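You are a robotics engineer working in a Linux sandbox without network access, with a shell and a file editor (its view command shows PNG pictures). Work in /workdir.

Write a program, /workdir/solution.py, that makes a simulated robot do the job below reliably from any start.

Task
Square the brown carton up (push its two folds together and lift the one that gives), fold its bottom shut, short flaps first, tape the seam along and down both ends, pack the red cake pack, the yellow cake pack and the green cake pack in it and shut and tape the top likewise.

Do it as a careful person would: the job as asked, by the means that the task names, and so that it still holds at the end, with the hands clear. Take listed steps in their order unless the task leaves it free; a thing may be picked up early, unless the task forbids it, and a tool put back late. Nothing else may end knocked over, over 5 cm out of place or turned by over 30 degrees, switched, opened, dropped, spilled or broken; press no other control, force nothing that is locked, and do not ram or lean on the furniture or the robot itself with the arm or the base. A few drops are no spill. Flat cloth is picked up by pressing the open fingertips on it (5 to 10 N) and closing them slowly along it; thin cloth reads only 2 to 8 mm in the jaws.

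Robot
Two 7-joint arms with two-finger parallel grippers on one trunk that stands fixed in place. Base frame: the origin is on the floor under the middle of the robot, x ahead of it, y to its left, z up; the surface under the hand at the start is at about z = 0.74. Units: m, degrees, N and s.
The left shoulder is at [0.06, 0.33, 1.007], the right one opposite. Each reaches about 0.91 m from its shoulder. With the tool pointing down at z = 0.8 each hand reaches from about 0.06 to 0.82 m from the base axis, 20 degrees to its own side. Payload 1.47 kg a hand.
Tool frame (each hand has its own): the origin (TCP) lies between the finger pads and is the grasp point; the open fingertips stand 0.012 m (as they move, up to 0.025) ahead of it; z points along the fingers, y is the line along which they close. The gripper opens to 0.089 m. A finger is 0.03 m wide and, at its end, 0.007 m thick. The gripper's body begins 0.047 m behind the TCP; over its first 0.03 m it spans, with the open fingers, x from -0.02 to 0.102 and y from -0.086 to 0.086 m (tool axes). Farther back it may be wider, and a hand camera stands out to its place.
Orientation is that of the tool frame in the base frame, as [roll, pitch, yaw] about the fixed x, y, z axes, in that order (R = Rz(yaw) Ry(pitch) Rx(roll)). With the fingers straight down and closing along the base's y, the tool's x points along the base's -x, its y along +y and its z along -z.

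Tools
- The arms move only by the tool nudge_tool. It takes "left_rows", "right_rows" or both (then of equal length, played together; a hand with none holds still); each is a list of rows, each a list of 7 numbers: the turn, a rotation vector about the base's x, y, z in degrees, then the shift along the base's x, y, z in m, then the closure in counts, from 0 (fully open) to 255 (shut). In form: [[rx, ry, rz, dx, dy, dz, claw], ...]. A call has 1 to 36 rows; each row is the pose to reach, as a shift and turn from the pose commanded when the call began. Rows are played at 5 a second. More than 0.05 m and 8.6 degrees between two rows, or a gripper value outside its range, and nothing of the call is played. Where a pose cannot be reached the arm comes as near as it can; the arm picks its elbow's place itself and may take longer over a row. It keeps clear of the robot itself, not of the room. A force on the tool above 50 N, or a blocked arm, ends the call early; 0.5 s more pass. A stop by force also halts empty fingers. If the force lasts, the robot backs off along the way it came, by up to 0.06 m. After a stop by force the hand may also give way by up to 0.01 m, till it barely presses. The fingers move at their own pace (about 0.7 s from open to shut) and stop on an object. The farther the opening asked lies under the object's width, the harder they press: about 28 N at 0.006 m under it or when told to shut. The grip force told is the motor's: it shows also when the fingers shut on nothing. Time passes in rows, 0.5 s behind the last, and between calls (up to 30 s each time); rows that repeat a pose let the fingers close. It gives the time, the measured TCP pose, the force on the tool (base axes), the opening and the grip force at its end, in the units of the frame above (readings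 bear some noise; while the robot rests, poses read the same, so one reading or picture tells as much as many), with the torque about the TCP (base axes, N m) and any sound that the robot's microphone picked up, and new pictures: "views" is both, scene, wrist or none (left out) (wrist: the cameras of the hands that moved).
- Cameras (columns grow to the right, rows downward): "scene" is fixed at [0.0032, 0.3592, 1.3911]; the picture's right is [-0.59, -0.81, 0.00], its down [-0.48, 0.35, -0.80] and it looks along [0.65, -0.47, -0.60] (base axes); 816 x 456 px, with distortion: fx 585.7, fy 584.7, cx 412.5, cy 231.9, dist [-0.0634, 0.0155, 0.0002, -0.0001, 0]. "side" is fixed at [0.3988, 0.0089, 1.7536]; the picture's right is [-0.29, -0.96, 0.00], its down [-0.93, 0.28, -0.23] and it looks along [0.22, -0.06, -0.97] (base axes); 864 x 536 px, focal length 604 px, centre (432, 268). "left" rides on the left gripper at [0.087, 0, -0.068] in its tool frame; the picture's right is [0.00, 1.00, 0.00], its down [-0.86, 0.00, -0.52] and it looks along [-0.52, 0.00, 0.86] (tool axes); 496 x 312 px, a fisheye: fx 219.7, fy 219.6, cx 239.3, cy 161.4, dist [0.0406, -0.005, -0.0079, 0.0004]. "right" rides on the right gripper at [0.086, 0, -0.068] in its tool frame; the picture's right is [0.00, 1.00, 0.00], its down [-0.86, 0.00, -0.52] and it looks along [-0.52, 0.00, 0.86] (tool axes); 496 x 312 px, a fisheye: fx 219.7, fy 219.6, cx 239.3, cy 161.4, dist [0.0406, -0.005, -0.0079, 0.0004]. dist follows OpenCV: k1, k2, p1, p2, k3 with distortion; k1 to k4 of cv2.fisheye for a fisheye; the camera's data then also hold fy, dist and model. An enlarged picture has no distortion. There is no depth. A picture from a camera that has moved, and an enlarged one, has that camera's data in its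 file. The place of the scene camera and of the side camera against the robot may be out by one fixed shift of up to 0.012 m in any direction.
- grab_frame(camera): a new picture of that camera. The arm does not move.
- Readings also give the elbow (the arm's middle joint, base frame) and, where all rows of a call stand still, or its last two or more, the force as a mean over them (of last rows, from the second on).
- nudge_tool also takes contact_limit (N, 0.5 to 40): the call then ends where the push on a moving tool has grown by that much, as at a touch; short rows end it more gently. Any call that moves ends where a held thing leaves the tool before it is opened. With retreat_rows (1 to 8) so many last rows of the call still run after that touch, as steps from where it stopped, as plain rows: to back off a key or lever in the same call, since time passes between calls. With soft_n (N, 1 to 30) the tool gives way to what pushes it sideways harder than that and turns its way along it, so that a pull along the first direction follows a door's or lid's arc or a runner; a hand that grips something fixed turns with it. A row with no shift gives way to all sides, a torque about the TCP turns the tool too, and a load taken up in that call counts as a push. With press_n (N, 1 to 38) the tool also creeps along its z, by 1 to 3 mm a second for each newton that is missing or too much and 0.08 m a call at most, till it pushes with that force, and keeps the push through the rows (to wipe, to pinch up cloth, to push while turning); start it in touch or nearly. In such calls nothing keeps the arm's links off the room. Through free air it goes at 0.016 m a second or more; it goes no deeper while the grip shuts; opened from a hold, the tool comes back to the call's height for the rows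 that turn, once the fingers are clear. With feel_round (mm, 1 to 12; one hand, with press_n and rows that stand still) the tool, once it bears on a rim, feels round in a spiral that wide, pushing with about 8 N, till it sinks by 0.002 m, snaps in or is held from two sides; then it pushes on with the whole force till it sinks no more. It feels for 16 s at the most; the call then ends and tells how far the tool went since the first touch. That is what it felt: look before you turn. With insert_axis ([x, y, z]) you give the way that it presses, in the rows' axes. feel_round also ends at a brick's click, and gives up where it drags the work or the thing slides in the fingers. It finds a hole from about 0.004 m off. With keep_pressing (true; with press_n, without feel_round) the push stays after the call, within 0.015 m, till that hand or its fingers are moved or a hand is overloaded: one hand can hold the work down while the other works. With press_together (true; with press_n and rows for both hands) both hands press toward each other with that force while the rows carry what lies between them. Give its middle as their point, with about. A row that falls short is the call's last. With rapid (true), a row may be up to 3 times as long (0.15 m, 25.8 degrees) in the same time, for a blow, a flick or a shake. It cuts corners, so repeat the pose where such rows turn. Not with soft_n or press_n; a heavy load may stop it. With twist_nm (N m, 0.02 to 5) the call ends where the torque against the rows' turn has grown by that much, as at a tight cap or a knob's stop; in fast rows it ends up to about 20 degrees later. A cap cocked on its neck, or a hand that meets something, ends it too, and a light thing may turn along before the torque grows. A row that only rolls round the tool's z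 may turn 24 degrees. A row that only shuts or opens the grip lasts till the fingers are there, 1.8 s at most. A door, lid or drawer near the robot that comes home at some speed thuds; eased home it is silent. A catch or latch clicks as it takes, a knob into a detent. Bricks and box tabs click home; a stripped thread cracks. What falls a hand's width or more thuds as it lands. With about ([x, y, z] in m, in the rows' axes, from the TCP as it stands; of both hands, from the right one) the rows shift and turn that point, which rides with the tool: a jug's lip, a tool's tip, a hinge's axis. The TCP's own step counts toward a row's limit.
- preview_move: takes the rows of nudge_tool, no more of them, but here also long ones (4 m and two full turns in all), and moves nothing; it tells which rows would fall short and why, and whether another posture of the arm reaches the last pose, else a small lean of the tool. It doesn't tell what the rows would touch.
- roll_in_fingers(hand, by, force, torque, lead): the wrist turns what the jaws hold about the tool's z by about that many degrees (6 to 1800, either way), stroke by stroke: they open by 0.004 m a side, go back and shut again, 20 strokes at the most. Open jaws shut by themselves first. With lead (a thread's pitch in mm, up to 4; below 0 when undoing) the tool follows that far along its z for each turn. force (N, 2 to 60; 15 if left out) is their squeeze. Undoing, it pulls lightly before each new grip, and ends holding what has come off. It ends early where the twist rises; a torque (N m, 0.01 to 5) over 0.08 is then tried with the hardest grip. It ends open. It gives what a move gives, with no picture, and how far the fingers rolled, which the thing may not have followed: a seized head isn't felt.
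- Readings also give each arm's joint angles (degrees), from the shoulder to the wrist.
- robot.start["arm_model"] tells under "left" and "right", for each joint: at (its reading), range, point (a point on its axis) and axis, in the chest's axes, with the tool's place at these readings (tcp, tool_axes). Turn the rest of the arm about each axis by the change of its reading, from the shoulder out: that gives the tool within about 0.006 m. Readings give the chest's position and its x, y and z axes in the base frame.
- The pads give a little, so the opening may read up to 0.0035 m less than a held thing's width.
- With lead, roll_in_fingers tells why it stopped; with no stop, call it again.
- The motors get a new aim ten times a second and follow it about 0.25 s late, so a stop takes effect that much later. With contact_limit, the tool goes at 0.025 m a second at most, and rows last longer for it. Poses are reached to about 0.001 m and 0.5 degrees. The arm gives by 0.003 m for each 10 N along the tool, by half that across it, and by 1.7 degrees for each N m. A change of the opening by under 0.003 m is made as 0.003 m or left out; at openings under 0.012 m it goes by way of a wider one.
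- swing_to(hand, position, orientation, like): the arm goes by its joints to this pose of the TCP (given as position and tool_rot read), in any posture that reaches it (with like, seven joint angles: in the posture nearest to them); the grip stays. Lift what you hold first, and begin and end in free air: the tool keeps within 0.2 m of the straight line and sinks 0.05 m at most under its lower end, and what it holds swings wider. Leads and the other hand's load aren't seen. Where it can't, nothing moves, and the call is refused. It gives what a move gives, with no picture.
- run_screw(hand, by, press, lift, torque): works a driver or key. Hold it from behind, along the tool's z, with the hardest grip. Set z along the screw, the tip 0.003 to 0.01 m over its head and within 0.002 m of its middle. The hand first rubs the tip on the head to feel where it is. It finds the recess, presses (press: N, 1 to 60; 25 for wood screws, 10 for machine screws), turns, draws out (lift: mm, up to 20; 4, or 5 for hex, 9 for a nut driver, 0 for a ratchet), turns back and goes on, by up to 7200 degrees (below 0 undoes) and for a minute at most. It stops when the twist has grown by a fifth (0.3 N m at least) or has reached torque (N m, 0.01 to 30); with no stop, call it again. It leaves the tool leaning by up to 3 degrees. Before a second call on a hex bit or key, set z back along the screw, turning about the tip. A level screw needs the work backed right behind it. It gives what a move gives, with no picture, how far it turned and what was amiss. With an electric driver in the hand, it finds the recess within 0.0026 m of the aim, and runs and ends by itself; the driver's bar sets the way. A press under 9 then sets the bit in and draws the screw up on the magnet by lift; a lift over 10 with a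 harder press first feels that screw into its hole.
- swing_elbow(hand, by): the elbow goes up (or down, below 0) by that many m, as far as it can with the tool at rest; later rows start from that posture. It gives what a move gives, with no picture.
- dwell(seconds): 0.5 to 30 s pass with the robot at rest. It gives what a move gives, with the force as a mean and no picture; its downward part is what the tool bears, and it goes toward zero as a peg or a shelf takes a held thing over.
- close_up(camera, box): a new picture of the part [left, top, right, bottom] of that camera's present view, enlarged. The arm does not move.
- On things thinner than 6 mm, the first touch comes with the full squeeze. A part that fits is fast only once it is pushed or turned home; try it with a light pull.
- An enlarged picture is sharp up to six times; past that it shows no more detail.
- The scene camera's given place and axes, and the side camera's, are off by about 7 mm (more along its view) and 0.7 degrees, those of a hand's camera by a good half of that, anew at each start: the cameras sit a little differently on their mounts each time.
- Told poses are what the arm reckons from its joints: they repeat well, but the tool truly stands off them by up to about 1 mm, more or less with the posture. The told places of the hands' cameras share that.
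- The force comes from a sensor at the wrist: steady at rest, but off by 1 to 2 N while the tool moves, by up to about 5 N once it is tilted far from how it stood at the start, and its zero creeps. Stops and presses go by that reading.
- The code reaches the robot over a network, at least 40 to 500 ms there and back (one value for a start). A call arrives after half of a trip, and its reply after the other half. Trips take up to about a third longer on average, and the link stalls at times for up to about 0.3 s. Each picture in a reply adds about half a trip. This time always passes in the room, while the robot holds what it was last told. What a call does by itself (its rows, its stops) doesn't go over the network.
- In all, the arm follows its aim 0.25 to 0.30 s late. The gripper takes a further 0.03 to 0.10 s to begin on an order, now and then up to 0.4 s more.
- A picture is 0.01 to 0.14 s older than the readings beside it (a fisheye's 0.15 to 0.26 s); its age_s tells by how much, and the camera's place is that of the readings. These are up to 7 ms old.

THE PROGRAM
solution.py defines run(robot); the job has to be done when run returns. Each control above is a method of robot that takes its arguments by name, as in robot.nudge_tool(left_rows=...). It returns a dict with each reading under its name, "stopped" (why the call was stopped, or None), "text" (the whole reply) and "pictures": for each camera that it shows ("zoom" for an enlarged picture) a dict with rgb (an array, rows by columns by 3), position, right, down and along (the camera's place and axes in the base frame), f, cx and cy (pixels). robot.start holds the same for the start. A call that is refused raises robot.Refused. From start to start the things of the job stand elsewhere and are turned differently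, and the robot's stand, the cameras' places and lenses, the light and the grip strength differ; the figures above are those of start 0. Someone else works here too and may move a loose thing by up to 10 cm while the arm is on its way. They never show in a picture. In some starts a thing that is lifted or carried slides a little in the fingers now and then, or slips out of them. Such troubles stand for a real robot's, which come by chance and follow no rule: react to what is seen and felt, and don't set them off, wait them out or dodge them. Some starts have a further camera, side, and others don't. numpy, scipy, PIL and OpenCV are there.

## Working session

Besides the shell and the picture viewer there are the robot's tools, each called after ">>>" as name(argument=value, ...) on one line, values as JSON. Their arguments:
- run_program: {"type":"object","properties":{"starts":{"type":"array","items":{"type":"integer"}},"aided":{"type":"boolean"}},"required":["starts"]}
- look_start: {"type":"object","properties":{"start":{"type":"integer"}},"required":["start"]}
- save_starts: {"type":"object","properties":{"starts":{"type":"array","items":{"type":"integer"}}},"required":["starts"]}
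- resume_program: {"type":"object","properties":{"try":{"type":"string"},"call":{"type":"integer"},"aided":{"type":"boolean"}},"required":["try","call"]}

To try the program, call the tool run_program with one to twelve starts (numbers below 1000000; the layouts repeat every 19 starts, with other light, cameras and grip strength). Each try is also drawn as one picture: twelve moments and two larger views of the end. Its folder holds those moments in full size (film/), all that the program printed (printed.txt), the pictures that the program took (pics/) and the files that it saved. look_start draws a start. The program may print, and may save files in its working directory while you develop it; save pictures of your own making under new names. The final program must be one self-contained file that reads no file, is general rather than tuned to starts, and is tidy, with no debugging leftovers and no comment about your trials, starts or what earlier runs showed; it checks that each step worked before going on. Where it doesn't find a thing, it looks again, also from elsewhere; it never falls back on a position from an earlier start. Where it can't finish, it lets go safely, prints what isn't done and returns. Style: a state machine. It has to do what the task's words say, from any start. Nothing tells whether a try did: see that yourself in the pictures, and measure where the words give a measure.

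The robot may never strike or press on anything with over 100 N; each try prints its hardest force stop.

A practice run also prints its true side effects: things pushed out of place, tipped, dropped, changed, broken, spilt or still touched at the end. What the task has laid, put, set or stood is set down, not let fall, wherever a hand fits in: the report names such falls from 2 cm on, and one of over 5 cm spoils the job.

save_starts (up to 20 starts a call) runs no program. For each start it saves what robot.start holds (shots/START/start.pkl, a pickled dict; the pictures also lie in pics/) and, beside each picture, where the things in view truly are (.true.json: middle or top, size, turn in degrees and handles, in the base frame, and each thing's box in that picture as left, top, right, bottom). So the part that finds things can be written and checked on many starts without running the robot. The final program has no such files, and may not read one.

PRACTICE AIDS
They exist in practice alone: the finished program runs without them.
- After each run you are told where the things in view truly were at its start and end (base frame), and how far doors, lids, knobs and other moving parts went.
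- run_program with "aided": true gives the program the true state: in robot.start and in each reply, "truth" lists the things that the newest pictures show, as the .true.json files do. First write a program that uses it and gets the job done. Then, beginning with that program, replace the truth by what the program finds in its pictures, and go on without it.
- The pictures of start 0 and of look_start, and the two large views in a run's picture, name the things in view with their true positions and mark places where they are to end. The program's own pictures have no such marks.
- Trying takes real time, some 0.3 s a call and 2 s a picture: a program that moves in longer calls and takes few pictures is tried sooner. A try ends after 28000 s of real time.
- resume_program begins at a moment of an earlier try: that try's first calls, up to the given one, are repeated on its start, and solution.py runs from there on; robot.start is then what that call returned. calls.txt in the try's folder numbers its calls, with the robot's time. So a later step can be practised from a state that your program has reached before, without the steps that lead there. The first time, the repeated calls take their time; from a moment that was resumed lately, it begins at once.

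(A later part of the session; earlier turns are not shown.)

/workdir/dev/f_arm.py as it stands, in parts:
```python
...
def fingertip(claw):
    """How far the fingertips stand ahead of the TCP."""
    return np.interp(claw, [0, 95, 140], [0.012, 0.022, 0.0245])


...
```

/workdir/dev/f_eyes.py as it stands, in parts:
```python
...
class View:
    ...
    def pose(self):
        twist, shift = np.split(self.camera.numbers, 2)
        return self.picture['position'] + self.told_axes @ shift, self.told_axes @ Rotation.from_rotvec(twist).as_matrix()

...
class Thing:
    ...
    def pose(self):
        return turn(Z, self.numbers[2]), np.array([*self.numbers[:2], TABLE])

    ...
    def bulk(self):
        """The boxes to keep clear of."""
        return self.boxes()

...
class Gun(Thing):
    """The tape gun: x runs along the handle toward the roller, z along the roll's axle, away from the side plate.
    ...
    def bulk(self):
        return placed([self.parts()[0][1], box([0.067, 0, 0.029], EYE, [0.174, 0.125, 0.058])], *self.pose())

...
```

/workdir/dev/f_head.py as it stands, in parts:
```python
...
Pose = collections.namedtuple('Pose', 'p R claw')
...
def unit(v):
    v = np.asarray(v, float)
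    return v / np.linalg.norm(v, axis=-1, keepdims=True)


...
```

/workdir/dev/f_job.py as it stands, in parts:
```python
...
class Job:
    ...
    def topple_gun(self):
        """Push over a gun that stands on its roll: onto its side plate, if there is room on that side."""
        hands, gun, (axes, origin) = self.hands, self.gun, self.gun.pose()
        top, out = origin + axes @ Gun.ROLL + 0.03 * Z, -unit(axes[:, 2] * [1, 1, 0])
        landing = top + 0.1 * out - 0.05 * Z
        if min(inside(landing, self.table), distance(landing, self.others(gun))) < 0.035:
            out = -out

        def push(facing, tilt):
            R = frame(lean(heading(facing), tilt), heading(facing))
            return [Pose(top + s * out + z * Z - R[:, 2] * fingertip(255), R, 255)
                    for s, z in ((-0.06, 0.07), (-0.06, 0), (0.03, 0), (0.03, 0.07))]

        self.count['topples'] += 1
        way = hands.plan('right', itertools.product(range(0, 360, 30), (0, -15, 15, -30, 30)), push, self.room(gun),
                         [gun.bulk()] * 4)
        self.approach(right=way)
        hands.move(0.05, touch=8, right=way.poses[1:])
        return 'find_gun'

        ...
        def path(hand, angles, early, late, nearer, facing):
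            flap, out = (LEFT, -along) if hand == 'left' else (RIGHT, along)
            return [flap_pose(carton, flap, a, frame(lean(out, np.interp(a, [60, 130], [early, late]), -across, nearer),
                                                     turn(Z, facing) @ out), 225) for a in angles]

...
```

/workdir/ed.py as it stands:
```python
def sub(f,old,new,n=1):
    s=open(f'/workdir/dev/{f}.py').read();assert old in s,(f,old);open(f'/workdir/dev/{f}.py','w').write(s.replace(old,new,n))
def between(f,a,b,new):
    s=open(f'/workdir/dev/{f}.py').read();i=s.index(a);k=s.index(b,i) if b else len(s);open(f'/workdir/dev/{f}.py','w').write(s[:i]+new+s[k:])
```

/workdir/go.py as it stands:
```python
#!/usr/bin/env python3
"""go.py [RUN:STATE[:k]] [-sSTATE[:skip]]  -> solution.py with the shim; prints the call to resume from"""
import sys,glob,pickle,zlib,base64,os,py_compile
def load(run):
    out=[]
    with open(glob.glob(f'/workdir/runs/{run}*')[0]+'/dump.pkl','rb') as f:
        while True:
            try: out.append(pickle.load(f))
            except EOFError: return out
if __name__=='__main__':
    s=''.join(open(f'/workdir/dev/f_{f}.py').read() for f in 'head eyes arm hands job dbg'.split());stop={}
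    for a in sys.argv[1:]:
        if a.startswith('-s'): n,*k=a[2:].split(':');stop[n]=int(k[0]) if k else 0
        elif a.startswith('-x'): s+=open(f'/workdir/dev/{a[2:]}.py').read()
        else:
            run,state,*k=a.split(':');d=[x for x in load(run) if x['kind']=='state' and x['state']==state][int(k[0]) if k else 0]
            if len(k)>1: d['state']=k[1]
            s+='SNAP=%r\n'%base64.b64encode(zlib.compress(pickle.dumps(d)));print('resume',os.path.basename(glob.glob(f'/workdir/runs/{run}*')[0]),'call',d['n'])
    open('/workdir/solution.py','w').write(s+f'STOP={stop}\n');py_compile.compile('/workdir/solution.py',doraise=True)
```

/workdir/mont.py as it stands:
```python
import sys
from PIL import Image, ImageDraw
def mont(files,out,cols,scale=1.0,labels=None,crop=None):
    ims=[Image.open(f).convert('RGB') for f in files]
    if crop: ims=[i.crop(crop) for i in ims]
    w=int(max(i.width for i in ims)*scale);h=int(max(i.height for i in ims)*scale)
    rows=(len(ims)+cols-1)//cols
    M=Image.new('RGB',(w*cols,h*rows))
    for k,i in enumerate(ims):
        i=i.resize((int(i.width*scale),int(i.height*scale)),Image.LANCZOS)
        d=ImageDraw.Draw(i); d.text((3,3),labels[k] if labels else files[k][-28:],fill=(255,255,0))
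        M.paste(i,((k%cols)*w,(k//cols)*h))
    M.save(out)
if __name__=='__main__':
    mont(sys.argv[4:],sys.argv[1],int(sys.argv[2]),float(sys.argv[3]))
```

```bash
cd /workdir && ls runs/058_start52 runs/058_start52/film | head -40; grep -nE '^(==|[a-z_]+:|[A-Z])' runs/058_start52/log.txt | head -40; cat dev/f_dbg.py | sed -n 1,133p
```

```text
runs/058_start52:
calls.txt
dump.pkl
film
film.png
log.txt
pics
printed.txt
solution.py

runs/058_start52/film:
00_0s.png
01_44s.png
02_97s.png
03_141s.png
04_204s.png
05_324s.png
06_452s.png
07_693s.png
08_813s.png
09_956s.png
10_1187s.png
11_1362s.png
1:== find_gun call 666 t=0 cpu=1
7:== topple_gun call 682 t=1098 cpu=6
11:== find_gun call 687 t=1119 cpu=7
18:== topple_gun call 703 t=1139 cpu=12
22:== find_gun call 708 t=1160 cpu=12
29:== topple_gun call 725 t=1180 cpu=17
33:== find_gun call 729 t=1200 cpu=17
40:== fetch_gun call 745 t=1222 cpu=23
50:fetch_gun: the tape gun stands higher than it seemed
51:== recover call 755 t=1243 cpu=27
53:== find_gun call 756 t=1246 cpu=27
60:== fetch_gun call 768 t=1258 cpu=32
70:fetch_gun: the tape gun stands higher than it seemed
71:== recover call 779 t=1280 cpu=37
73:== find_gun call 780 t=1282 cpu=37
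80:== fetch_gun call 792 t=1295 cpu=42
93:fetch_gun: the tape gun stands higher than it seemed
94:== recover call 805 t=1319 cpu=47
96:== find_gun call 806 t=1322 cpu=47
103:== fetch_gun call 818 t=1335 cpu=52
115:fetch_gun: the tape gun stands higher than it seemed
117:Not done: shutting and taping its top, seeing to what has slipped
118:== end call 831 t=1362 cpu=57 Carton[ 0.557 -0.107][-72.6  88.1  87.   87.   53.4  50.4] q0.94/317 red[ 0.582 -0.182 20.211] q0.83/53 yellow[ 0.532 -0.037 18.431] q0.61/57 green[ 0.557 -0.111 18.431] q0.63/38 Gun[ 0.825 -0.295][103.133 -22.79  270.315   0.024] q0.72/303 Leaflet[   0.921   -0.197 -105.584] q0.83/540 [-0.006 -0.001 -0.006  0.005 -0.004 -0.   ] [-0.005 -0.007  0.002  0.001 -0.002 -0.001] {'surveys': 1, 'drags': 2, 'shears': 1, ('strips', np.False_): 1, 'spreads': 1, ('grasps', 'red'): 1, ('pushes', 1): 1, ('grasps', 'yellow'): 1, ('pushes', 2): 1, 'slides': 1, ('grasps', 'green'): 1, 'topples': 3}


# ======== practice shim
import sys, builtins, pickle, base64, zlib, time, traceback
np.set_printoptions(precision=3, suppress=True, linewidth=200)
_log = open('log.txt', 'w', buffering=1)
_dump = open('dump.pkl', 'wb')
def print(*a): builtins.print(*a, file=_log)
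def plain(o):
    if isinstance(o, (Thing, Camera)): return ('@', type(o).__name__, {k: plain(v) for k, v in o.__dict__.items() if k not in ('marks', 'kinds')})
    if isinstance(o, Pose): return ('@', 'Pose', tuple(o))
    if type(o) is dict: return {k: plain(v) for k, v in o.items()}
    if type(o) is list: return [plain(v) for v in o]
    return o
def unplain(o):
    if type(o) is tuple and len(o) == 3 and isinstance(o[0], str) and o[0] == '@':
        if o[1] == 'Pose': return Pose(*o[2])
        c = globals()[o[1]]; x = c.__new__(c); d = unplain(o[2]); x.__dict__.update(d)
        if isinstance(x, Held) and 'side' not in d: x.side, x.rolled, x.hangs, x.width = 1, EYE, False, 2 * x.thing.parts()[0][1][1, 4]
        if isinstance(x, Held) and len(d['numbers']) == 3: d['numbers'] = np.array([*d['numbers'], 0])
        if isinstance(x, Gun):
            if len(d['numbers']) == 3: d['numbers'] = np.array([*d['numbers'], 0, 0, 0])
            Gun.__init__(x, *d['numbers'][:3]); x.__dict__.update(d)
        elif isinstance(x, Thing): Thing.__init__(x, *d['numbers']); x.__dict__.update(d)
        if isinstance(x, Held): x.marks = x.thing.marks
        if isinstance(x, Pack): x.outline = np.outer(x.size[:2], (-0.5, 0.5))
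        return x
    if type(o) is dict: return {k: unplain(v) for k, v in o.items()}
    if type(o) is list: return [unplain(v) for v in o]
    return o
def true_carton(T):
    T = {n.replace('brown carton ', ''): t for n, t in T.items() if 'carton' in n and 'leaf' not in n}
    ang = lambda n: np.radians(T[n]['now'])
    th = [ang(n) for n in ('left wall', 'right wall') if n in T] + [np.pi - ang(n) for n in ('back wall',) if n in T]
    if not th: return ''
    th = th[0]; d = .08 * np.array([np.cos(th), 0, np.sin(th)])
    M = {'brown carton': -d - .0015 * Z, 'back wall': d + .0015 * Z, 'left wall': -.1065 * X, 'right wall': .1065 * X}
    for w, c, n, hy in (('front', M['brown carton'], Z, .0457), ('back', M['back wall'], -Z, .0457), ('left', M['left wall'], np.cross(Y, d / .08), .0417), ('right', M['right wall'], -np.cross(Y, d / .08), .0417)):
        for e, s in (('bottom', -1), ('top', 1)):
            k = f'{w} {e} flap'
            if k in T: M[k] = c + s * hy * Y + .0407 * (s * Y * np.cos(ang(k)) + n * np.sin(ang(k)))
    ks = [k for k in M if k in T]
    if len(ks) < 3: return ''
    A = np.array([M[k] for k in ks]); B = np.array([T[k]['centre'] for k in ks])
    R = Rotation.align_vectors(B - B.mean(0), A - A.mean(0))[0].as_matrix(); C = B.mean(0) - R @ A.mean(0)
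    O = C - R @ (d * X)
    return 'C%s O%s yaw %.1f up %s tilt %.1f th %.1f ' % (C, O[:2], bearing(R[:, 0]), R[2].round(0), np.degrees(np.arccos(min(1, np.abs(R[2]).max()))), np.degrees(th)) + ' '.join(''.join(x[0] for x in n.split()[:2]) + '=%.0f' % T[n]['now'] for n in sorted(T) if 'flap' in n and abs(T[n]['now']) > .5)
class Spy:
    def __init__(s, robot, n): s.r, s.n, s.start, s.Refused, s.truth, s.t = robot, n, dict(robot.start), robot.Refused, {}, 0
    def __getattr__(s, name):
        def call(**k):
            try: r = getattr(s.r, name)(**k)
            except s.Refused as e:
                print(f'      refused {name} {k.get("hand")}: {str(e)[:150]}'); raise
            s.n += 1; s.t = r.get('time_s', s.t)
            s.truth.update({t['name']: t for t in r.get('truth') or []})
            extra = ' '.join(f'{a}={str(v)[:160]}' for a, v in r.items() if v and (a in ('stopped', 'heard') or 'reach' in a))
            if name == 'nudge_tool' or extra:
                print(f'      [{s.n}] {name[:5]} t={s.t:.0f}', *(f"{h[0].upper()}{np.array(r[h + '_position'])} F{np.round(r[h + '_force'], 1)} w{r[h + '_width']:.4f} g{r[h + '_finger_force']:.0f}" for h in HANDS if h + '_rows' in k or k.get('hand') == h), extra)
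            if name == 'grab_frame': s.pic[k['camera']] = s.n
            return r
        return call
    pic = {}
class Halt(Exception): pass
def tell(t): return f'{getattr(t, "colour", type(t).__name__)}{t.numbers.round(4) if len(t.numbers) < 4 else t.numbers[:2].round(4)}{"" if len(t.numbers) < 4 else t.numbers[2:].round(3 if isinstance(t, Gun) else 1)} q{t.quality:.2f}/{t.seen}'
def snapshot(job):
    return plain({k: v for k, v in job.__dict__.items() if k != 'hands' and not callable(v)}), plain({k: getattr(job.hands, k) for k in ('aim', 'load')})
def run(robot):
    snap = pickle.loads(zlib.decompress(base64.b64decode(SNAP))) if 'SNAP' in globals() else None
    spy = Spy(robot, snap['n'] if snap else 0)
    if snap: spy.start.update(snap['model'])
    model = {k: spy.start[k] for k in ('arm_model', 'chest axes', 'chest position')}
    job = Job(spy); stops = dict(globals().get('STOP', {}))
    if snap:
        job.__dict__.update(unplain(snap['job'][0])); job.hands.__dict__.update(unplain(snap['job'][1]))
        job.hands.table = job.table
        same = {t.name: t for t in (job.carton, job.gun, *job.packs)}
        if job.held: job.held.thing = same[job.held.thing.name]
        if job.slipped: job.slipped = same[job.slipped.name]
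    def put(**k): pickle.dump(k, _dump); _dump.flush()
    def state(name):
        f = getattr(job, name)
        def g():
            print(f'== {name} call {spy.n} t={spy.t:.0f} cpu={time.process_time():.0f}')
            put(kind='state', state=name, n=spy.n, model=model, job=snapshot(job), joints={h: job.hands.joints(h) for h in HANDS})
            if name in stops:
                stops[name] -= 1
                if stops[name] < 0: raise Halt
            return f()
        setattr(job, name, g)
    for name in STATES: state(name)
    views, sight, plan, pair, feel = job.views, job.sight, job.hands.plan, job.hands.pair, job.feel
    def v(*h):
        spy.truth = {}; V = views(*h)
        put(kind='views', n={x: spy.pic[x] for x in h}, balls=np.vstack([job.hands.balls(x) for x in HANDS]), job=snapshot(job), truth=spy.truth, pictures={x: {k: a for k, a in w.picture.items() if k != 'rgb'} for x, w in zip(h, V)})
        if spy.truth: print('   true', [spy.pic[x] for x in h], true_carton(spy.truth), *(f"{n.split()[0]}{t['centre']}{t['yaw']:.0f}" + (f"/{t['tilt']}" if t.get('tilt') else '') for n, t in spy.truth.items() if 'pack' in n or 'gun' in n))
        return V
    def u(V, thing, *a, **k):
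        r = sight(V, thing, *a, **k)
        if thing is job.carton or r.found() or sys._getframe(1).f_code.co_name != 'notice': print('   fit', tell(r))
        return r
    def fl():
        feel(); print('   feel', job.held.numbers.round(4), f'q{job.held.quality:.2f}/{job.held.seen}')
    job.feel = fl
    fetch = job.fetch_gun
    def fg():
        print('   fallen', tell(job.gun)); return fetch()
    job.fetch_gun = fg
    if 'EXTRA' in globals(): EXTRA(job, spy)
    def show(h, w):
        if len(w.poses) > 1: print('    plan', h, w.option, w.margins.round(1), w.postures[0].round(0))
    def p(h, *a, **k):
        w = plan(h, *a, **k); show(h, w); return w
    def pr(*a):
        c = pair(*a)
        for h in c: show(h, c[h])
        return c
    swing = job.hands.swing
    def sw(h, q, *a, **k):
        H = job.hands; q0 = H.joints(h); t0 = spy.t; B = H.arms[h].balls(np.linspace(q0, q, 30), H.aim[h].claw, H.load[h])
        gaps = (distance(B[..., :3], job.room()) - B[..., 3]).min(), ball_gap(B, H.balls(OTHER[h])).min()
        try: swing(h, q, *a, **k)
        finally:
            off = np.abs(H.joints(h) - q).max()
            if off > 3 or min(gaps) < .015 or 'SWINGS' in globals(): print(f'      [{spy.n}] swing {h} {q0.round(0)} -> {q.round(0)} {spy.t - t0:.1f}s gaps {gaps[0]:.3f} {gaps[1]:.3f}', f'GOT {H.joints(h).round(0)}' * int(off > 3))
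    job.hands.swing = sw
    job.views, job.sight, job.hands.plan, job.hands.pair = v, u, p, pr
    try: job.run(*([snap['state']] if snap else []))
    except Halt: pass
    except Exception: print(traceback.format_exc()[-1500:])
    print(f'== end call {spy.n} t={spy.t:.0f} cpu={time.process_time():.0f}', *map(tell, [*job.loose(), job.leaflet]), *(c.numbers for c in job.cameras.values()), dict(job.count))
    put(kind='state', state='end', n=spy.n, model=model, job=snapshot(job))
STATES = 'survey make_room bring_carton square true_up turn_over fold_short fold_long take_gun tape return_gun check_tape spread_flaps check_packs push_pack pack recover take_stock straighten find_gun topple_gun fetch_gun find_pack'.split()
```

```bash
cd /workdir && sed -n 1,50p runs/058_start52/log.txt | cut -c1-230; ls runs/058_start52/pics | head -20; sed -n 1,343p dev/f_hands.py
```

```text
== find_gun call 666 t=0 cpu=1
      [672] nudge t=1090 R[ 0.652 -0.521  1.098] F[0.3 0.5 0.2] w0.0888 g0 
   true [674] C[ 0.559 -0.109  0.787] O[ 0.559 -0.107] yaw -72.8 up [ 0.  1. -0.] tilt 0.0 th 88.4 bb=90 bt=53 fb=90 ft=53 lb=90 lt=88 rt=88 red[0.583, -0.183, 0.766]-161 yellow[0.542, -0.034, 0.766]-161 green[0.559, -0.109, 0.766
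   true [678] C[ 0.559 -0.109  0.787] O[ 0.559 -0.107] yaw -72.8 up [ 0.  1. -0.] tilt 0.0 th 88.4 bb=90 bt=53 fb=90 ft=53 lb=90 lt=88 rt=88 red[0.583, -0.183, 0.766]-161 yellow[0.542, -0.034, 0.766]-161 green[0.559, -0.109, 0.766
   true [682] C[ 0.559 -0.109  0.787] O[ 0.559 -0.107] yaw -72.8 up [ 0.  1. -0.] tilt 0.0 th 88.4 bb=90 bt=53 fb=90 ft=53 lb=90 lt=88 rt=88 red[0.583, -0.183, 0.766]-161 yellow[0.542, -0.034, 0.766]-161 green[0.559, -0.109, 0.766
   fit Carton[ 0.558 -0.111][-72.6  88.5  87.   87.   55.1  50.9] q0.87/470
== topple_gun call 682 t=1098 cpu=6
    plan right (330, -30) [0.4 1.4 1.5 1.5] [ -4.  29.   7.  96. -34.  34.  56.]
      [683] nudge t=1105 R[ 0.595 -0.485  1.098] F[0.1 0.7 0. ] w0.0000 g17 
      [687] nudge t=1119 R[ 0.789 -0.269  0.915] F[ 0.4  0.7 -0.2] w0.0000 g17 
== find_gun call 687 t=1119 cpu=7
      [689] swing right [  5.  40.   4.  78. -32.  42.  58.] -> [-17.   8.  -3.  78.  14.  89. 110.] 3.4s gaps 0.022 0.198 GOT [-14.   8.  -6.  79.  15.  89. 110.]
      [690] nudge t=1125 R[ 0.574 -0.452  1.16 ] F[0.3 0.7 0. ] w0.0888 g0 
   true [692] C[ 0.559 -0.109  0.787] O[ 0.559 -0.107] yaw -72.8 up [ 0.  1. -0.] tilt 0.0 th 88.4 bb=90 bt=53 fb=90 ft=53 lb=90 lt=88 rt=88 red[0.583, -0.183, 0.766]-161 yellow[0.542, -0.034, 0.766]-161 green[0.559, -0.109, 0.766
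   true [696] C[ 0.559 -0.109  0.787] O[ 0.559 -0.107] yaw -72.8 up [ 0.  1. -0.] tilt 0.0 th 88.4 bb=90 bt=53 fb=90 ft=53 lb=90 lt=88 rt=88 red[0.583, -0.183, 0.766]-161 yellow[0.542, -0.034, 0.766]-161 green[0.559, -0.109, 0.766
   true [703] C[ 0.559 -0.109  0.787] O[ 0.559 -0.107] yaw -72.8 up [-0.  1. -0.] tilt 0.0 th 88.4 bb=90 bt=53 fb=90 ft=53 lb=90 lt=88 rb=90 rt=88 red[0.583, -0.183, 0.766]-161 yellow[0.542, -0.034, 0.766]-161 green[0.559, -0.109,
   fit Carton[ 0.558 -0.109][-71.8  88.5  87.   87.   57.4  51. ] q0.86/388
== topple_gun call 703 t=1139 cpu=12
    plan right (0, -30) [0.1 1.  0.4 1.4] [ 14.  58. -11.  49.   6.  43.   7.]
      [704] nudge t=1146 R[ 0.624 -0.145  1.116] F[0.2 0.5 0. ] w0.0000 g16 
      [708] nudge t=1160 R[ 0.787 -0.262  0.914] F[ 0.7  0.6 -0.1] w0.0000 g16 
== find_gun call 708 t=1160 cpu=12
      [711] swing right [ 15.  32. -11.  84.   4.  35.   4.] -> [-53.  -2.  19. 102.  31.  78.  90.] 3.2s gaps 0.081 0.223 GOT [-43.  -2.   9. 102.  31.  78.  90.]
      [712] nudge t=1166 R[ 0.526 -0.504  1.101] F[ 0.8  0.9 -0.3] w0.0888 g0 
   true [714] C[ 0.559 -0.109  0.787] O[ 0.559 -0.107] yaw -72.8 up [-0.  1. -0.] tilt 0.0 th 88.4 bb=90 bt=53 fb=90 ft=53 lb=90 lt=88 rb=90 rt=88 red[0.583, -0.183, 0.766]-161 yellow[0.542, -0.034, 0.766]-161 green[0.559, -0.109,
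   true [718] C[ 0.559 -0.109  0.787] O[ 0.559 -0.107] yaw -72.8 up [ 0.  1. -0.] tilt 0.0 th 88.4 bb=90 bt=53 fb=90 ft=53 lb=90 lt=88 rt=88 red[0.583, -0.183, 0.766]-161 yellow[0.542, -0.034, 0.766]-161 green[0.559, -0.109, 0.766
   true [725] C[ 0.559 -0.109  0.787] O[ 0.559 -0.107] yaw -72.8 up [-0.  1. -0.] tilt 0.0 th 88.4 bb=90 bt=53 fb=90 ft=53 lb=90 lt=88 rb=90 rt=88 red[0.583, -0.183, 0.766]-161 yellow[0.542, -0.034, 0.766]-161 green[0.559, -0.109,
   fit Carton[ 0.559 -0.109][-72.   88.7  87.   87.   56.4  51.7] q0.72/374
== topple_gun call 725 t=1180 cpu=17
    plan right (0, -15) [0.4 1.5 1.5 1.5] [ 23.  29. -29.  95.  20.  46. -13.]
      [726] nudge t=1187 R[ 0.624 -0.141  1.101] F[0.1 0.6 0.4] w0.0000 g20 
      [729] nudge t=1200 R[ 0.768 -0.272  0.917] F[ 0.4  0.8 -0.1] w0.0000 g20 
== find_gun call 729 t=1200 cpu=17
      [733] nudge t=1207 R[ 0.525 -0.525  1.079] F[ 0.7  0.9 -0.1] w0.0884 g0 
   true [735] C[ 0.559 -0.109  0.787] O[ 0.559 -0.107] yaw -72.8 up [-0.  1. -0.] tilt 0.0 th 88.4 bb=90 bt=53 fb=90 ft=53 lb=90 lt=88 rb=90 rt=88 red[0.583, -0.183, 0.766]-161 yellow[0.542, -0.034, 0.766]-161 green[0.559, -0.109,
   true [738] C[ 0.559 -0.109  0.787] O[ 0.559 -0.107] yaw -72.8 up [ 0.  1. -0.] tilt 0.0 th 88.4 bb=90 bt=53 fb=90 ft=53 lb=90 lt=88 rt=88 red[0.583, -0.183, 0.766]-161 yellow[0.542, -0.034, 0.766]-161 green[0.559, -0.109, 0.766
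   true [745] C[ 0.559 -0.109  0.787] O[ 0.559 -0.107] yaw -72.8 up [-0.  1. -0.] tilt 0.0 th 88.4 bb=90 bt=53 fb=90 ft=53 lb=90 lt=88 rb=90 rt=88 red[0.583, -0.183, 0.766]-161 yellow[0.542, -0.034, 0.766]-161 green[0.559, -0.109,
   fit Carton[ 0.558 -0.109][-71.9  88.2  87.   87.   56.1  55.9] q0.74/387
   fallen Gun[ 0.819 -0.299][101.789 -21.76  270.52    0.022] q0.83/281
== fetch_gun call 745 t=1222 cpu=23
    plan right (0, -30) [1.5 1.2 1.5 1.5] [ 26.  43. -27.  83.  27.  29. -10.]
      [746] nudge t=1232 R[ 0.622 -0.162  1.079] F[0.2 0.4 0. ] w0.0439 g0 
      [749] swing right [ 22.  21. -31.  95.  21.  38. -18.] -> [ 26.  43. -27.  83.  27.  29. -10.] 1.3s gaps -0.013 0.182 
   true [751] C[ 0.559 -0.109  0.787] O[ 0.559 -0.107] yaw -72.8 up [ 0.  1. -0.] tilt 0.1 th 88.4 bb=90 bt=53 fb=90 ft=53 lb=90 lt=88 rt=88 red[0.583, -0.183, 0.766]-161 yellow[0.542, -0.034, 0.766]-161 green[0.559, -0.109, 0.766
   fit Gun[ 0.821 -0.3  ][102.735 -21.76  270.52    0.022] q0.72/45
      [752] nudge t=1240 R[ 0.8   -0.266  0.869] F[0.4 1.  0.9] w0.0439 g0 stopped=stopped in row 7 (right hand): the force on the tool changed by as much as was asked; the commanded pose now lies on the row's line, as far along a
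      [753] nudge t=1241 R[ 0.801 -0.266  0.869] F[-0.5  1.   4.3] w0.0439 g0 
      [754] nudge t=1242 R[ 0.801 -0.267  0.869] F[-0.4  0.3  6.5] w0.0446 g1 
      [755] nudge t=1243 R[ 0.801 -0.268  0.869] F[-1.9 -0.4  8.7] w0.0439 g2 
fetch_gun: the tape gun stands higher than it seemed
731_right.json
731_right.png
735_right.json
735_right.png
739_right.json
739_right.png
749_right.json
749_right.png
754_right.json
754_right.png
761_right.json
761_right.png
772_right.json
772_right.png
776_right.json
776_right.png
783_right.json
783_right.png
794_right.json
794_right.png


def shifted(pose, shift):
    return pose._replace(p=pose.p + shift)


def tips_on(point, normal, R, claw):
    """The pose that sets the fingertips, centred over the point, against a plane through it."""
    reach = 0.015 * abs(normal @ R[:, 0]) + (opening(claw) / 2 + 0.007) * abs(normal @ R[:, 1])
    return Pose(point + normal * reach - R[:, 2] * fingertip(claw), R, claw)


def edge_at(point, R, side, claw):
    """The pose that has the fingertips' edge at the point: the edge on the camera's side (1) or on the other (-1)."""
    return Pose(point - R @ [side * 0.015, 0, fingertip(claw)], R, claw)


def clearance(balls, avoid, near, beside):
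    """The least gap for each set of an arm's balls. The fingers may come closer to all things, and touch the near ones."""
    gap = distance(balls[..., :3], avoid) - balls[..., 3]
    gap[:, :FINGERS] += 0.02
    rest = balls[:, FINGERS:]
    gap[:, FINGERS:] = np.minimum(gap[:, FINGERS:], distance(rest[..., :3], near) - rest[..., 3] + 0.012)
    return np.minimum(gap, ball_gap(balls, beside)).min(1)


def comfort(margin):
    return np.interp(margin, [-0.2, 0, 0.3, 1, 1.5], [-4, -1, 0.3, 1, 1.1])


class Hands:
    """Both arms: what they were last told, what they report, and how they get about."""

    def __init__(self, robot):
        self.robot, self.reading, self.heard = robot, robot.start, ''
        self.arms = {h: Arm(robot.start, h) for h in HANDS}
        self.aim = {h: self.pose(h, claw_for(self.width(h))) for h in HANDS}
        self.load = {h: () for h in HANDS}
        self.chance, self.effort, self.table = np.random.default_rng(0), 1, None

    def call(self, name, **arguments):
        reply = getattr(self.robot, name)(**arguments)
        if 'left_position' in reply:
            self.reading = reply
        self.heard += str(reply.get('heard') or '')
        return reply

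    def pose(self, hand, claw=None):
        return Pose(np.array(self.reading[hand + '_position']),
                    Rotation.from_euler('xyz', self.reading[hand + '_tool_rot'], degrees=True).as_matrix(),
                    self.aim[hand].claw if claw is None else claw)

    def joints(self, hand):
        return np.array(self.reading[hand + '_joint angles'])

    def force(self, hand):
        return np.array(self.reading[hand + '_force'])

    def width(self, hand):
        return self.reading[hand + '_width']

    def squeezes(self, hand):
        return self.reading[hand + '_finger_force'] > 3 and self.width(hand) > 0.004

    def balls_at(self, hand, postures):
        return self.arms[hand].balls(postures, self.aim[hand].claw, self.load[hand])

    def balls(self, hand):
        return self.balls_at(hand, self.joints(hand))[0]

    @contextlib.contextmanager
    def laden(self, hand, load):
        """For a while, reckon with this load in the hand."""
        real, self.load[hand] = self.load[hand], load
        try:
            yield
        finally:
            self.load[hand] = real

    def wait(self, seconds):
        self.call('dwell', seconds=seconds)

    def rows(self, speed, ways):
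        """For each hand, the small steps that lead through its poses; and for each step, which of the poses it makes for."""
        rows, goals = {h: [self.aim[h]] for h in ways}, []
        for k in range(max(map(len, ways.values()))):
            legs = {h: (rows[h][-1], way[min(k, len(way) - 1)]) for h, way in ways.items()}
            turns = {h: Rotation.from_matrix(b.R @ a.R.T) for h, (a, b) in legs.items()}
            count = int(np.ceil(max(max(1, 5 * np.linalg.norm(b.p - a.p) / speed, np.degrees(turns[h].magnitude()) / 7)
                                    for h, (a, b) in legs.items()) - 1e-6))
            goals += [k] * count
            for h, (a, b) in legs.items():
                rows[h] += [Pose(a.p + f * (b.p - a.p), Rotation.from_rotvec(f * turns[h].as_rotvec()).as_matrix() @ a.R,
                                 round(a.claw + f * (b.claw - a.claw))) for f in np.arange(1, count + 1) / count]
        return {h: way[1:] for h, way in rows.items()}, goals

    def move(self, speed, touch=None, **ways):
        """Lead the hands through their lists of poses, together. With touch, tell whether a push that hard ended it."""
        rows, goals = self.rows(speed, ways)
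        for first in range(0, len(goals), 36):
            reply = self.call('nudge_tool', **({'contact_limit': touch} if touch else {}), **{
                h + '_rows': [[*Rotation.from_matrix(R @ self.aim[h].R.T).as_rotvec(degrees=True).tolist(),
                               *(p - self.aim[h].p).tolist(), int(claw)] for p, R, claw in way[first:first + 36]]
                for h, way in rows.items()})
            stop, short = reply['stopped'], ''.join(reply[key] for key in reply if 'out of reach' in key)
            played = max(int((re.findall(r'row (\d+)', stop or short) or [36])[0]), 1)
            last = min(first + played, len(goals)) - 1
            self.aim.update({h: way[last] for h, way in rows.items()})
            if stop or short:
                self.aim = {h: self.pose(h) if h in rows or 'force' in str(stop) else self.aim[h] for h in HANDS}
                if stop and touch and 'as was asked' in stop:
                    return True
                require(not stop or 'left the tool' in stop and not any(len(self.load[h]) for h in rows), stop)
                rest = {h: way[min(goals[last], len(way) - 1):] for h, way in ways.items()}
                if not stop:
                    require(all(np.linalg.norm(way[0].p - self.aim[h].p) < 0.05 for h, way in rest.items()),
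                            'a hand could not reach its place')
                    rest = {h: way[1:] for h, way in rest.items() if way[1:]}
                return bool(rest) and self.move(speed, touch, **rest)
        return False

    def shift(self, hand, shift, speed=0.1, touch=None):
        return self.move(speed, touch, **{hand: [shifted(self.aim[hand], shift)]})

    def grip(self, hand, claw):
        self.move(0.1, **{hand: [self.aim[hand]._replace(claw=claw)] * 2})

    def push(self, hand, direction, zero):
        """How hard the hand pushes that way, beyond the force read when it was free."""
        return (zero - self.force(hand)) @ direction

    def press(self, hand, direction, force, zero, give=0.0007, widest=1.0):
        """Step forth or back along the direction till the hand pushes that hard, and tell how far it went.

        give is how far the hand yields to one newton. It goes no farther once its jaws are pried wider than widest."""
        gone = 0
        for _ in range(10):
            missing = force - self.push(hand, direction, zero)
            if -0.3 * force < missing < (0.1 if self.width(hand) < widest else 0.4) * force:
                break
            step = np.clip(missing * give, -4 * give, 0.002 + 0.3 * give * force)
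            gone += step
            require(abs(gone) <= 0.013 + 1.5 * give * force, f'the {hand} hand did not meet what it was to press on')
            self.shift(hand, step * direction, 0.03)
        return gone

    def plans(self, hand, options, make, avoid, near=None, beside=None, like=None, seeds=24):
        """For each option, make gives a list of poses: these as ways for the arm, those that it can follow best first.

        The arm keeps off the boxes in avoid. For each pose, near holds boxes that only the fingers may touch, and
        beside the other arm's balls. A posture like the given one, or else like the present one, is preferred."""
        arm, options = self.arms[hand], list(options)
        ways = [make(*option) for option in options]
        starts = np.array([self.joints(hand) if like is None else like, *arm.seeds[:seeds * self.effort]])
        owner, q = np.repeat(np.arange(len(ways)), len(starts)), np.tile(starts, (len(ways), 1))
        postures, margins = np.zeros((len(q), 0, 7)), np.full((len(q), 4), 1.5)
        for k, poses in enumerate(zip(*ways)):
            q, error = arm.solve(np.array([x.p for x in poses])[owner], np.array([x.R for x in poses])[owner], q, 8 if k else 25)
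            balls = arm.balls(q, poses[0].claw, self.load[hand])
            margins = np.minimum(margins, np.column_stack([np.full(len(q), 1.5), *arm.ease(q, balls), 1.5 - error / 0.001]))
            able = margins.min(1) > -0.2
            margins[able, 0] = np.minimum(margins[able, 0], clearance(balls[able], avoid, near[k] if near else (),
                                                                      beside[k] if beside else ()) / 0.03)
            keep = margins.min(1) > -0.2
            if not keep.any():
                return []
            postures = np.concatenate([postures, q[:, None]], 1)
            owner, q, postures, margins = owner[keep], q[keep], postures[keep], margins[keep]
        joints = arm.forward(postures[:, 0])[2]
        scores = (comfort(margins).sum(1) + 4 * np.minimum(joints[:, 3, 2], 1.24) - 0.4 * (postures[:, 0, 5] < 0)
                  - (0.003 if like is None else 0.01) * np.abs(postures[:, 0] - starts[0]).max(1))
        kinds = np.column_stack([owner, np.rint(joints[:, 5] / 0.08)])
        ranked = np.argsort(-scores)
        best = ranked[np.sort(np.unique(kinds[ranked], axis=0, return_index=True)[1])][:150]
        balls = np.stack([arm.balls(postures[best, k], pose.claw, self.load[hand]) for k, pose in enumerate(ways[0])], 1)
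        return [Way(ways[owner[i]], postures[i], b, options[owner[i]], margins[i], scores[i]) for i, b in zip(best, balls)]

    def plan(self, hand, *arguments, **named):
        ways = self.plans(hand, *arguments, **named)
        require(ways, f'the {hand} arm has no clear way for the next move', NoWay)
        return ways[0]

    @staticmethod
    def pair(lefts, rights):
        """Of these ways for the two arms, the two that go best together."""
        def swept(way):
            return np.vstack(way.balls[[0, len(way.balls) // 2, -1]])

        require(lefts and rights, 'an arm has no clear way for the next move', NoWay)
        balls, scores = np.array([swept(way) for way in rights]), np.array([way.score for way in rights])
        best, chosen = -np.inf, None
        for left in lefts:
            if left.score + scores[0] + comfort(np.inf) > best:
                margins = ball_gap(balls, swept(left)).min(1) / 0.03
                totals = np.where(margins > -0.2, left.score + scores + comfort(margins), -np.inf)
                if totals.max() > best:
                    best, chosen = totals.max(), {'left': left, 'right': rights[totals.argmax()]}
        require(chosen, 'the arms have no clear way beside each other', NoWay)
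        return chosen

    def swing(self, hand, goal, stride=45):
        """Go to a posture by the joints, in strides so short that the robot takes no way of its own."""
        begin = self.joints(hand)
        for q in np.linspace(begin, goal, int(np.abs(goal - begin).max() / stride) + 2)[1:]:
            (p,), (R,), _, _ = self.arms[hand].forward(q)
            try:
                reply = self.call('swing_to', hand=hand, position=p.tolist(), like=q.tolist(),
                                  orientation=Rotation.from_matrix(R).as_euler('xyz', degrees=True).tolist())
            except self.robot.Refused:
                require(stride > 12, f'the {hand} arm cannot swing there')
                self.swing(hand, q, stride / 2)
                continue
            self.aim[hand] = self.pose(hand) if reply['stopped'] else Pose(p, R, self.aim[hand].claw)
            require(not reply['stopped'], reply['stopped'])

    def gaps(self, hand, balls, avoid):
        """For each set of an arm's balls, how far it is from the boxes, from the other arm and from the robot's trunk."""
        gap = np.minimum(distance(balls[..., :3], avoid) - balls[..., 3], ball_gap(balls, self.balls(OTHER[hand])))
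        gap = np.minimum(gap, np.minimum(balls[..., 0] + 0.02, 1.6 - balls[..., 2])).min(1)
        return np.minimum(gap, self.arms[hand].off_trunk(balls) + 0.015)

    def airy(self, hand, postures, avoid, ends, wanted):
        """Which postures keep the arm as far from all things as wanted, or else as far as it is at these ends of its way."""
        gaps = self.gaps(hand, self.balls_at(hand, np.vstack([*ends, postures])), avoid)
        return gaps[len(ends):] > min([wanted, *(gaps[:len(ends)] - 0.003)])

    def toll(self, hand, a, b, avoid, steps=16, wary=False):
        """For each pair of postures: the length of the swing between them, and a heavy charge for coming near to things.

        If wary, also a charge for having the load high up or near to the table's edge."""
        arm, load = self.arms[hand], self.load[hand]
        a, b = np.broadcast_arrays(a, b)
        q, length = np.linspace(a, b, steps).reshape(-1, 7), np.abs(a - b).max(-1).ravel()
        balls = self.balls_at(hand, q)
        gap = self.gaps(hand, balls, avoid).reshape(steps, -1)
        wanted = np.minimum(np.linspace(gap[0], gap[-1], steps) - 0.005, 0.03 if len(load) else 0.05)
        charge = 100 * shortfall(gap, wanted).max(0) + 1000 * shortfall(gap, np.minimum(wanted, 0.005)).max(0)
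        charge += 0.3 * shortfall(gap[[0, -1]], 0.03 if len(load) else 0.05).sum(0) * shortfall(30, length)
        if len(load):
            charge += 2 * shortfall(0.5, arm.forward(q)[1][:, 2, 2]).reshape(steps, -1).max(0)
        if wary:
            centre = balls[:, -LINKS - len(load):-LINKS, :3].mean(1)
            risk = 30 * (centre[:, 2] - TABLE) ** 2 + 20 * shortfall(inside(centre, self.table), 0.16)
            charge += risk.reshape(steps, -1).mean(0) * (length + 10) / 150
        return (charge + length / 300 + 0.15 * (length > 0.5)).reshape(a.shape[:-1])

    def handiest(self, hand, ways, posture, avoid, end=0):
        """Of the best of these ways, the one that has the wariest route for the load between one end and a posture."""
        def cost(way):
            route = self.lowered(hand, np.array([way.postures[end], posture]), avoid)
            return self.toll(hand, route[:-1], route[1:], avoid, wary=True).sum() - way.score

        require(ways, f'the {hand} arm has no clear way for the next move', NoWay)
        distinct = []
        for way in ways:
            if way.score > ways[0].score - 1 and all(np.abs(way.postures[0] - w.postures[0]).max() > 50 for w in distinct):
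                distinct.append(way)
        return min(distinct[:5], key=cost)

    def route(self, hand, first, last, avoid):
        """Postures that lead through free air: straight by the joints, or lifted, or by a posture between."""
        arm = self.arms[hand]
        inward = unit([-0.3, 0.5 * np.sign(arm.shoulder[1]), 0])
        lifts = np.array([0.06 * Z, 0.13 * Z, 0.06 * (Z + inward), 0.13 * (Z + inward), 0.22 * (Z + inward)])

        def lifted(q):
            p, R, _, _ = arm.forward(q)
            places = p + np.vstack([lifts, -0.08 * R[:, :, 2], -0.15 * R[:, :, 2]])
            found, error = arm.solve(places, R, np.tile(q, (len(places), 1)))
            return np.vstack([q, found[(error < 0.001) & self.airy(hand, found, avoid, [q], 0.04)]])

        def cost(a, b):
            return self.toll(hand, a, b, avoid)

        outs, ins = lifted(first), lifted(last)
        leave, arrive = cost(first, outs), cost(last, ins)
        totals = leave[:, None] + cost(outs[:, None], ins) + arrive
        i, j = np.unravel_index(totals.argmin(), totals.shape)
        total, vias = totals.min(), [outs[i], ins[j]]
        for spread, good in ((25, 0.9), (40, 2), (60, 4)):
            if total > np.abs(first - last).max() / 300 + good:
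                middles = np.clip(self.chance.normal((first + last) / 2, spread, (150, 7)), arm.low + 5, arm.high - 5)
                middles = np.vstack([outs[0], middles[self.airy(hand, middles, avoid, [], 0.045)]])
                middles = middles[np.argsort(-np.minimum(*arm.ease(middles, self.balls_at(hand, middles))))[:40]]
                ahead, behind = leave + cost(outs, middles[:, None]), arrive + cost(ins, middles[:, None])
                k = (ahead.min(1) + behind.min(1)).argmin()
                if ahead[k].min() + behind[k].min() < total:
                    total, vias = ahead[k].min() + behind[k].min(), [outs[ahead[k].argmin()], middles[k], ins[behind[k].argmin()]]
        return np.array([first, *vias, last])

    def low_postures(self, hand, first, last, avoid, count=900):
        """Postures about the way between two others that have the load just clear of what is under it."""
        arm, load, chance = self.arms[hand], self.load[hand], self.chance
        p, R, _, _ = arm.forward(np.array([first, last]))
        own, centre, share = np.vstack([hand_balls(255), load]), load[:, :3].mean(0), chance.uniform(0, 1, (count, 1))
        spin = Rotation.from_matrix(R[1] @ R[0].T).as_rotvec()
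        spins = np.array([spin, spin - 2 * np.pi * unit(spin + 1e-9) * (spin @ spin > 5)])[np.arange(count) % 2]
        turns = np.clip(chance.normal(share, 0.2), 0, 1) * spins + chance.normal(0, 0.12, (count, 3))
        axes, (begin, end) = Rotation.from_rotvec(turns).as_matrix() @ R[0], p + R @ centre
        places = chance.normal(begin + share * (end - begin), 0.06) - axes @ centre
        places[:, 2] = TABLE + 0.04 - (axes[:, 2] @ own[:, :3].T - own[:, 3]).min(1)
        for _ in range(12):
            gap = distance(places[:, None] + own[:, :3] @ axes.transpose(0, 2, 1), avoid) - own[:, 3]
            places[:, 2] += 0.02 * (gap.min(1) < 0.036)
        q, error = arm.solve(places, axes, chance.normal(first + share * (last - first), 25), 20)
        easy = np.minimum(*arm.ease(q, arm.balls(q, 255))) > 0.1
        return q[(error < 0.01) & easy & self.airy(hand, q, avoid, [], 0.033)][:300]

    def lowered(self, hand, route, avoid):
        """The wariest route for a loaded arm through a web of low postures and those of this route."""
        route = np.vstack([*(np.linspace(a, b, 4)[:3] for a, b in zip(route, route[1:])), route[-1]])
        route = route[self.airy(hand, route, avoid, route[[0, -1]], 0.02)]
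        nodes = np.vstack([route, self.low_postures(hand, route[0], route[-1], avoid)])
        for neighbours, steps in ((10, 6), (30, 16)):
            apart, end = np.abs(nodes[:, None] - nodes).max(-1), len(route) - 1
            linked = apart.argsort().argsort() <= neighbours
            linked[[0, end]] |= apart[[0, end]] < 70
            linked[range(end), range(1, end + 1)] = True
            i, j = np.nonzero(np.triu(linked | linked.T, 1))
            tolls = np.zeros(apart.shape)
            tolls[i, j] = self.toll(hand, nodes[i], nodes[j], avoid, steps, True) + 1e-6
            onward, chain = dijkstra(tolls, False, end, True)[1], [0]
            while chain[-1] != end:
                chain.append(onward[chain[-1]])
            route = nodes = nodes[chain]
        return route

    def travel(self, hand, way, avoid):
        """Go through free air to the beginning of a way. The jaws close before they set out, and open once they are there."""
        first, last, claw = self.joints(hand), way.postures[0], way.poses[0].claw
        if np.abs(first - last).max() > 1:
            if claw > self.aim[hand].claw:
                self.grip(hand, claw)
            route = self.route(hand, first, last, avoid)
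            if len(self.load[hand]):
                route = self.lowered(hand, route, avoid)
            require(self.toll(hand, route[:-1], route[1:], avoid).sum() < 10,
                    f'the {hand} arm has no clear way to the next place', NoWay)
            for begin, goal in zip(route, route[1:]):
                if np.abs(goal - begin).max() > 0.5:
                    self.swing(hand, goal)
        if claw != self.aim[hand].claw or np.linalg.norm(way.poses[0].p - self.aim[hand].p) > 0.001:
            self.move(0.1, **{hand: way.poses[:1] * 2})
```

```bash
cd /workdir && ls runs/058_start52/pics | grep png | tr '\n' ' '; python3 mont.py v/a.png 3 1 runs/058_start52/pics/{731,735,739,749,754,761}_right.png
```

```text
731_right.png 735_right.png 739_right.png 749_right.png 754_right.png 761_right.png 772_right.png 776_right.png 783_right.png 794_right.png 797_right.png 804_right.png 810_right.png 821_right.png 824_right.png 828_right.png 835_right.png 845_right.png 848_right.png 852_right.png 858_right.png 872_right.png 875_right.png 879_right.png 885_right.png 
```

View /workdir/v/a.png

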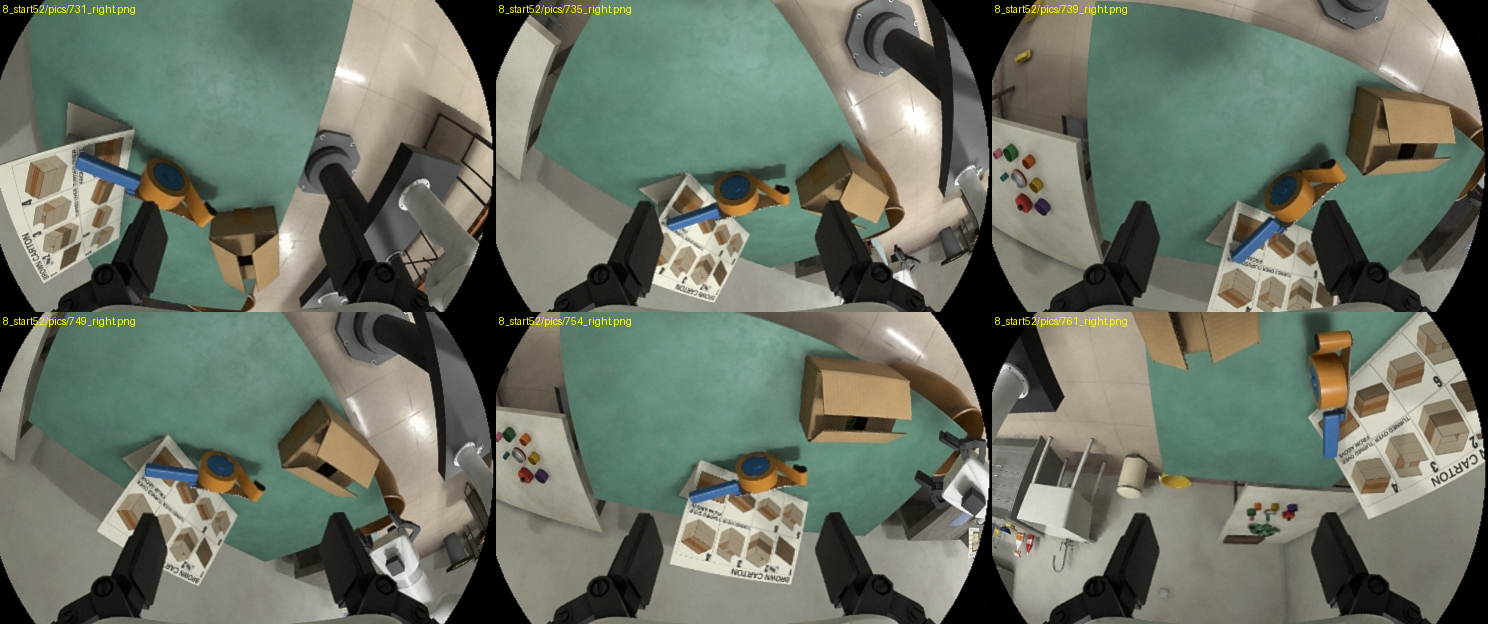

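```bash
cd /workdir && cat > /tmp/e.py <<'EOF'
import sys; sys.path.insert(0,'/workdir')
from ed import *
sub('f_job','''        """Push over a gun that stands on its roll: onto its side plate, if there is room on that side."""
        hands, gun, (axes, origin) = self.hands, self.gun, self.gun.pose()
        top, out = origin + axes @ Gun.ROLL + 0.03 * Z, -unit(axes[:, 2] * [1, 1, 0])
        landing = top + 0.1 * out - 0.05 * Z
''','''        """Tip over a gun that stands on its roll with a rising stroke: onto its side plate, if there is room there."""
        hands, gun, (axes, origin) = self.hands, self.gun, self.gun.pose()
        hub, out = origin + axes @ Gun.ROLL, -unit(axes[:, 2] * [1, 1, 0])
        landing = hub + 0.1 * out - 0.02 * Z
''')
sub('f_job','''            return [Pose(top + s * out + z * Z - R[:, 2] * fingertip(255), R, 255)
                    for s, z in ((-0.06, 0.07), (-0.06, 0), (0.03, 0), (0.03, 0.07))]
''','''            return [Pose(hub + s * out + z * Z - R[:, 2] * fingertip(255), R, 255)
                    for s, z in ((-0.065, 0.1), (-0.065, 0), (-0.045, 0.005), (0.005, 0.043), (0.035, 0.05), (0.035, 0.1))]
''')
sub('f_job','''                         [gun.bulk()] * 4)''','''                         [gun.bulk()] * 6)''')
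EOF
python3 /tmp/e.py && ./go.py 057_start52:find_gun:0
```

```text
resume 057_start52 call 666
```

>>> resume_program(try="057_start52", call=666, aided=true)

```text
start 52: the program ran to its end; ended at 1417 s after 212 calls; force stops 0; side effects: none; picture: runs/059_start52/film.png
truly, at the start (base frame, m): brown carton middle [0.646, -0.049, 0.742], turned -98.0 degrees; red cake pack middle [0.542, 0.239, 0.759], turned -134.0 degrees; brown carton inside top [0.606, -0.043, 0.823], turned -98.0 degrees; yellow cake pack middle [0.683, 0.209, 0.759], turned -100.0 degrees; green cake pack middle [0.882, 0.217, 0.759], turned -105.0 degrees; brown carton left bottom flap middle [0.567, -0.013, 0.748], turned to 0.0 degrees (shut 90.0, open 0.0); brown carton front bottom flap middle [0.56, -0.037, 0.742], turned to 0.0 degrees (shut 90.0, open 0.0); brown carton back bottom flap middle [0.538, -0.195, 0.751], turned to 0.0 degrees (shut 90.0, open 0.0); brown carton left wall middle [0.649, -0.024, 0.748], turned to 2.0 degrees (shut 90.0, open 0.0); brown carton back wall middle [0.623, -0.207, 0.751], turned to 178.0 degrees (shut 90.0, open 0.0)
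truly, at the end (base frame, m): brown carton middle [0.638, -0.084, 0.787], turned -73.0 degrees; brown carton inside top [0.56, -0.108, 0.748], turned -73.0 degrees; green cake pack middle [0.56, -0.11, 0.766], turned -163.0 degrees; brown carton left top flap middle [0.541, -0.047, 0.829], turned to 90.0 degrees (shut 90.0, open 0.0); brown carton right top flap middle [0.579, -0.174, 0.829], turned to 90.0 degrees (shut 90.0, open 0.0); brown carton left wall middle [0.528, -0.008, 0.787], turned to 88.4 degrees (shut 90.0, open 0.0); brown carton right wall middle [0.592, -0.212, 0.787], turned to 88.4 degrees (shut 90.0, open 0.0); brown carton back top flap middle [0.521, -0.124, 0.833], turned to 90.3 degrees (shut 90.0, open 0.0); brown carton front top flap middle [0.599, -0.096, 0.833], turned to 90.3 degrees (shut 90.0, open 0.0); blue tape gun middle [0.663, -0.461, 0.769], turned 19.0 degrees; brown carton back wall middle [0.483, -0.136, 0.787], turned to 91.6 degrees (shut 90.0, open 0.0)
truly, parts that move: brown carton left bottom flap turns from 90 (shut) to 0 (open) degrees: 0 at the start, 0 to 0 on the way, 0 at the end; brown carton front bottom flap turns from 90 (shut) to 0 (open) degrees: 0 at the start, 0 to 0 on the way, 0 at the end; brown carton back bottom flap turns from 90 (shut) to 0 (open) degrees: 0 at the start, 0 to 90 on the way, 90 at the end; brown carton left wall turns from 90 (shut) to 0 (open) degrees: 2 at the start, 2 to 88.4 on the way, 88.4 at the end; brown carton back wall turns from 90 (shut) to 0 (open) degrees: 178 at the start, 91.6 to 178 on the way, 91.6 at the end; brown carton left top flap turns from 90 (shut) to 0 (open) degrees: 88.5 at the start, 88.5 to 90 on the way, 90 at the end; brown carton front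 top flap turns from 90 (shut) to 0 (open) degrees: 52.7 at the start, 52.7 to 90.3 on the way, 90.3 at the end; brown carton back top flap turns from 90 (shut) to 0 (open) degrees: 52.9 at the start, 52.9 to 90.3 on the way, 90.3 at the end
```

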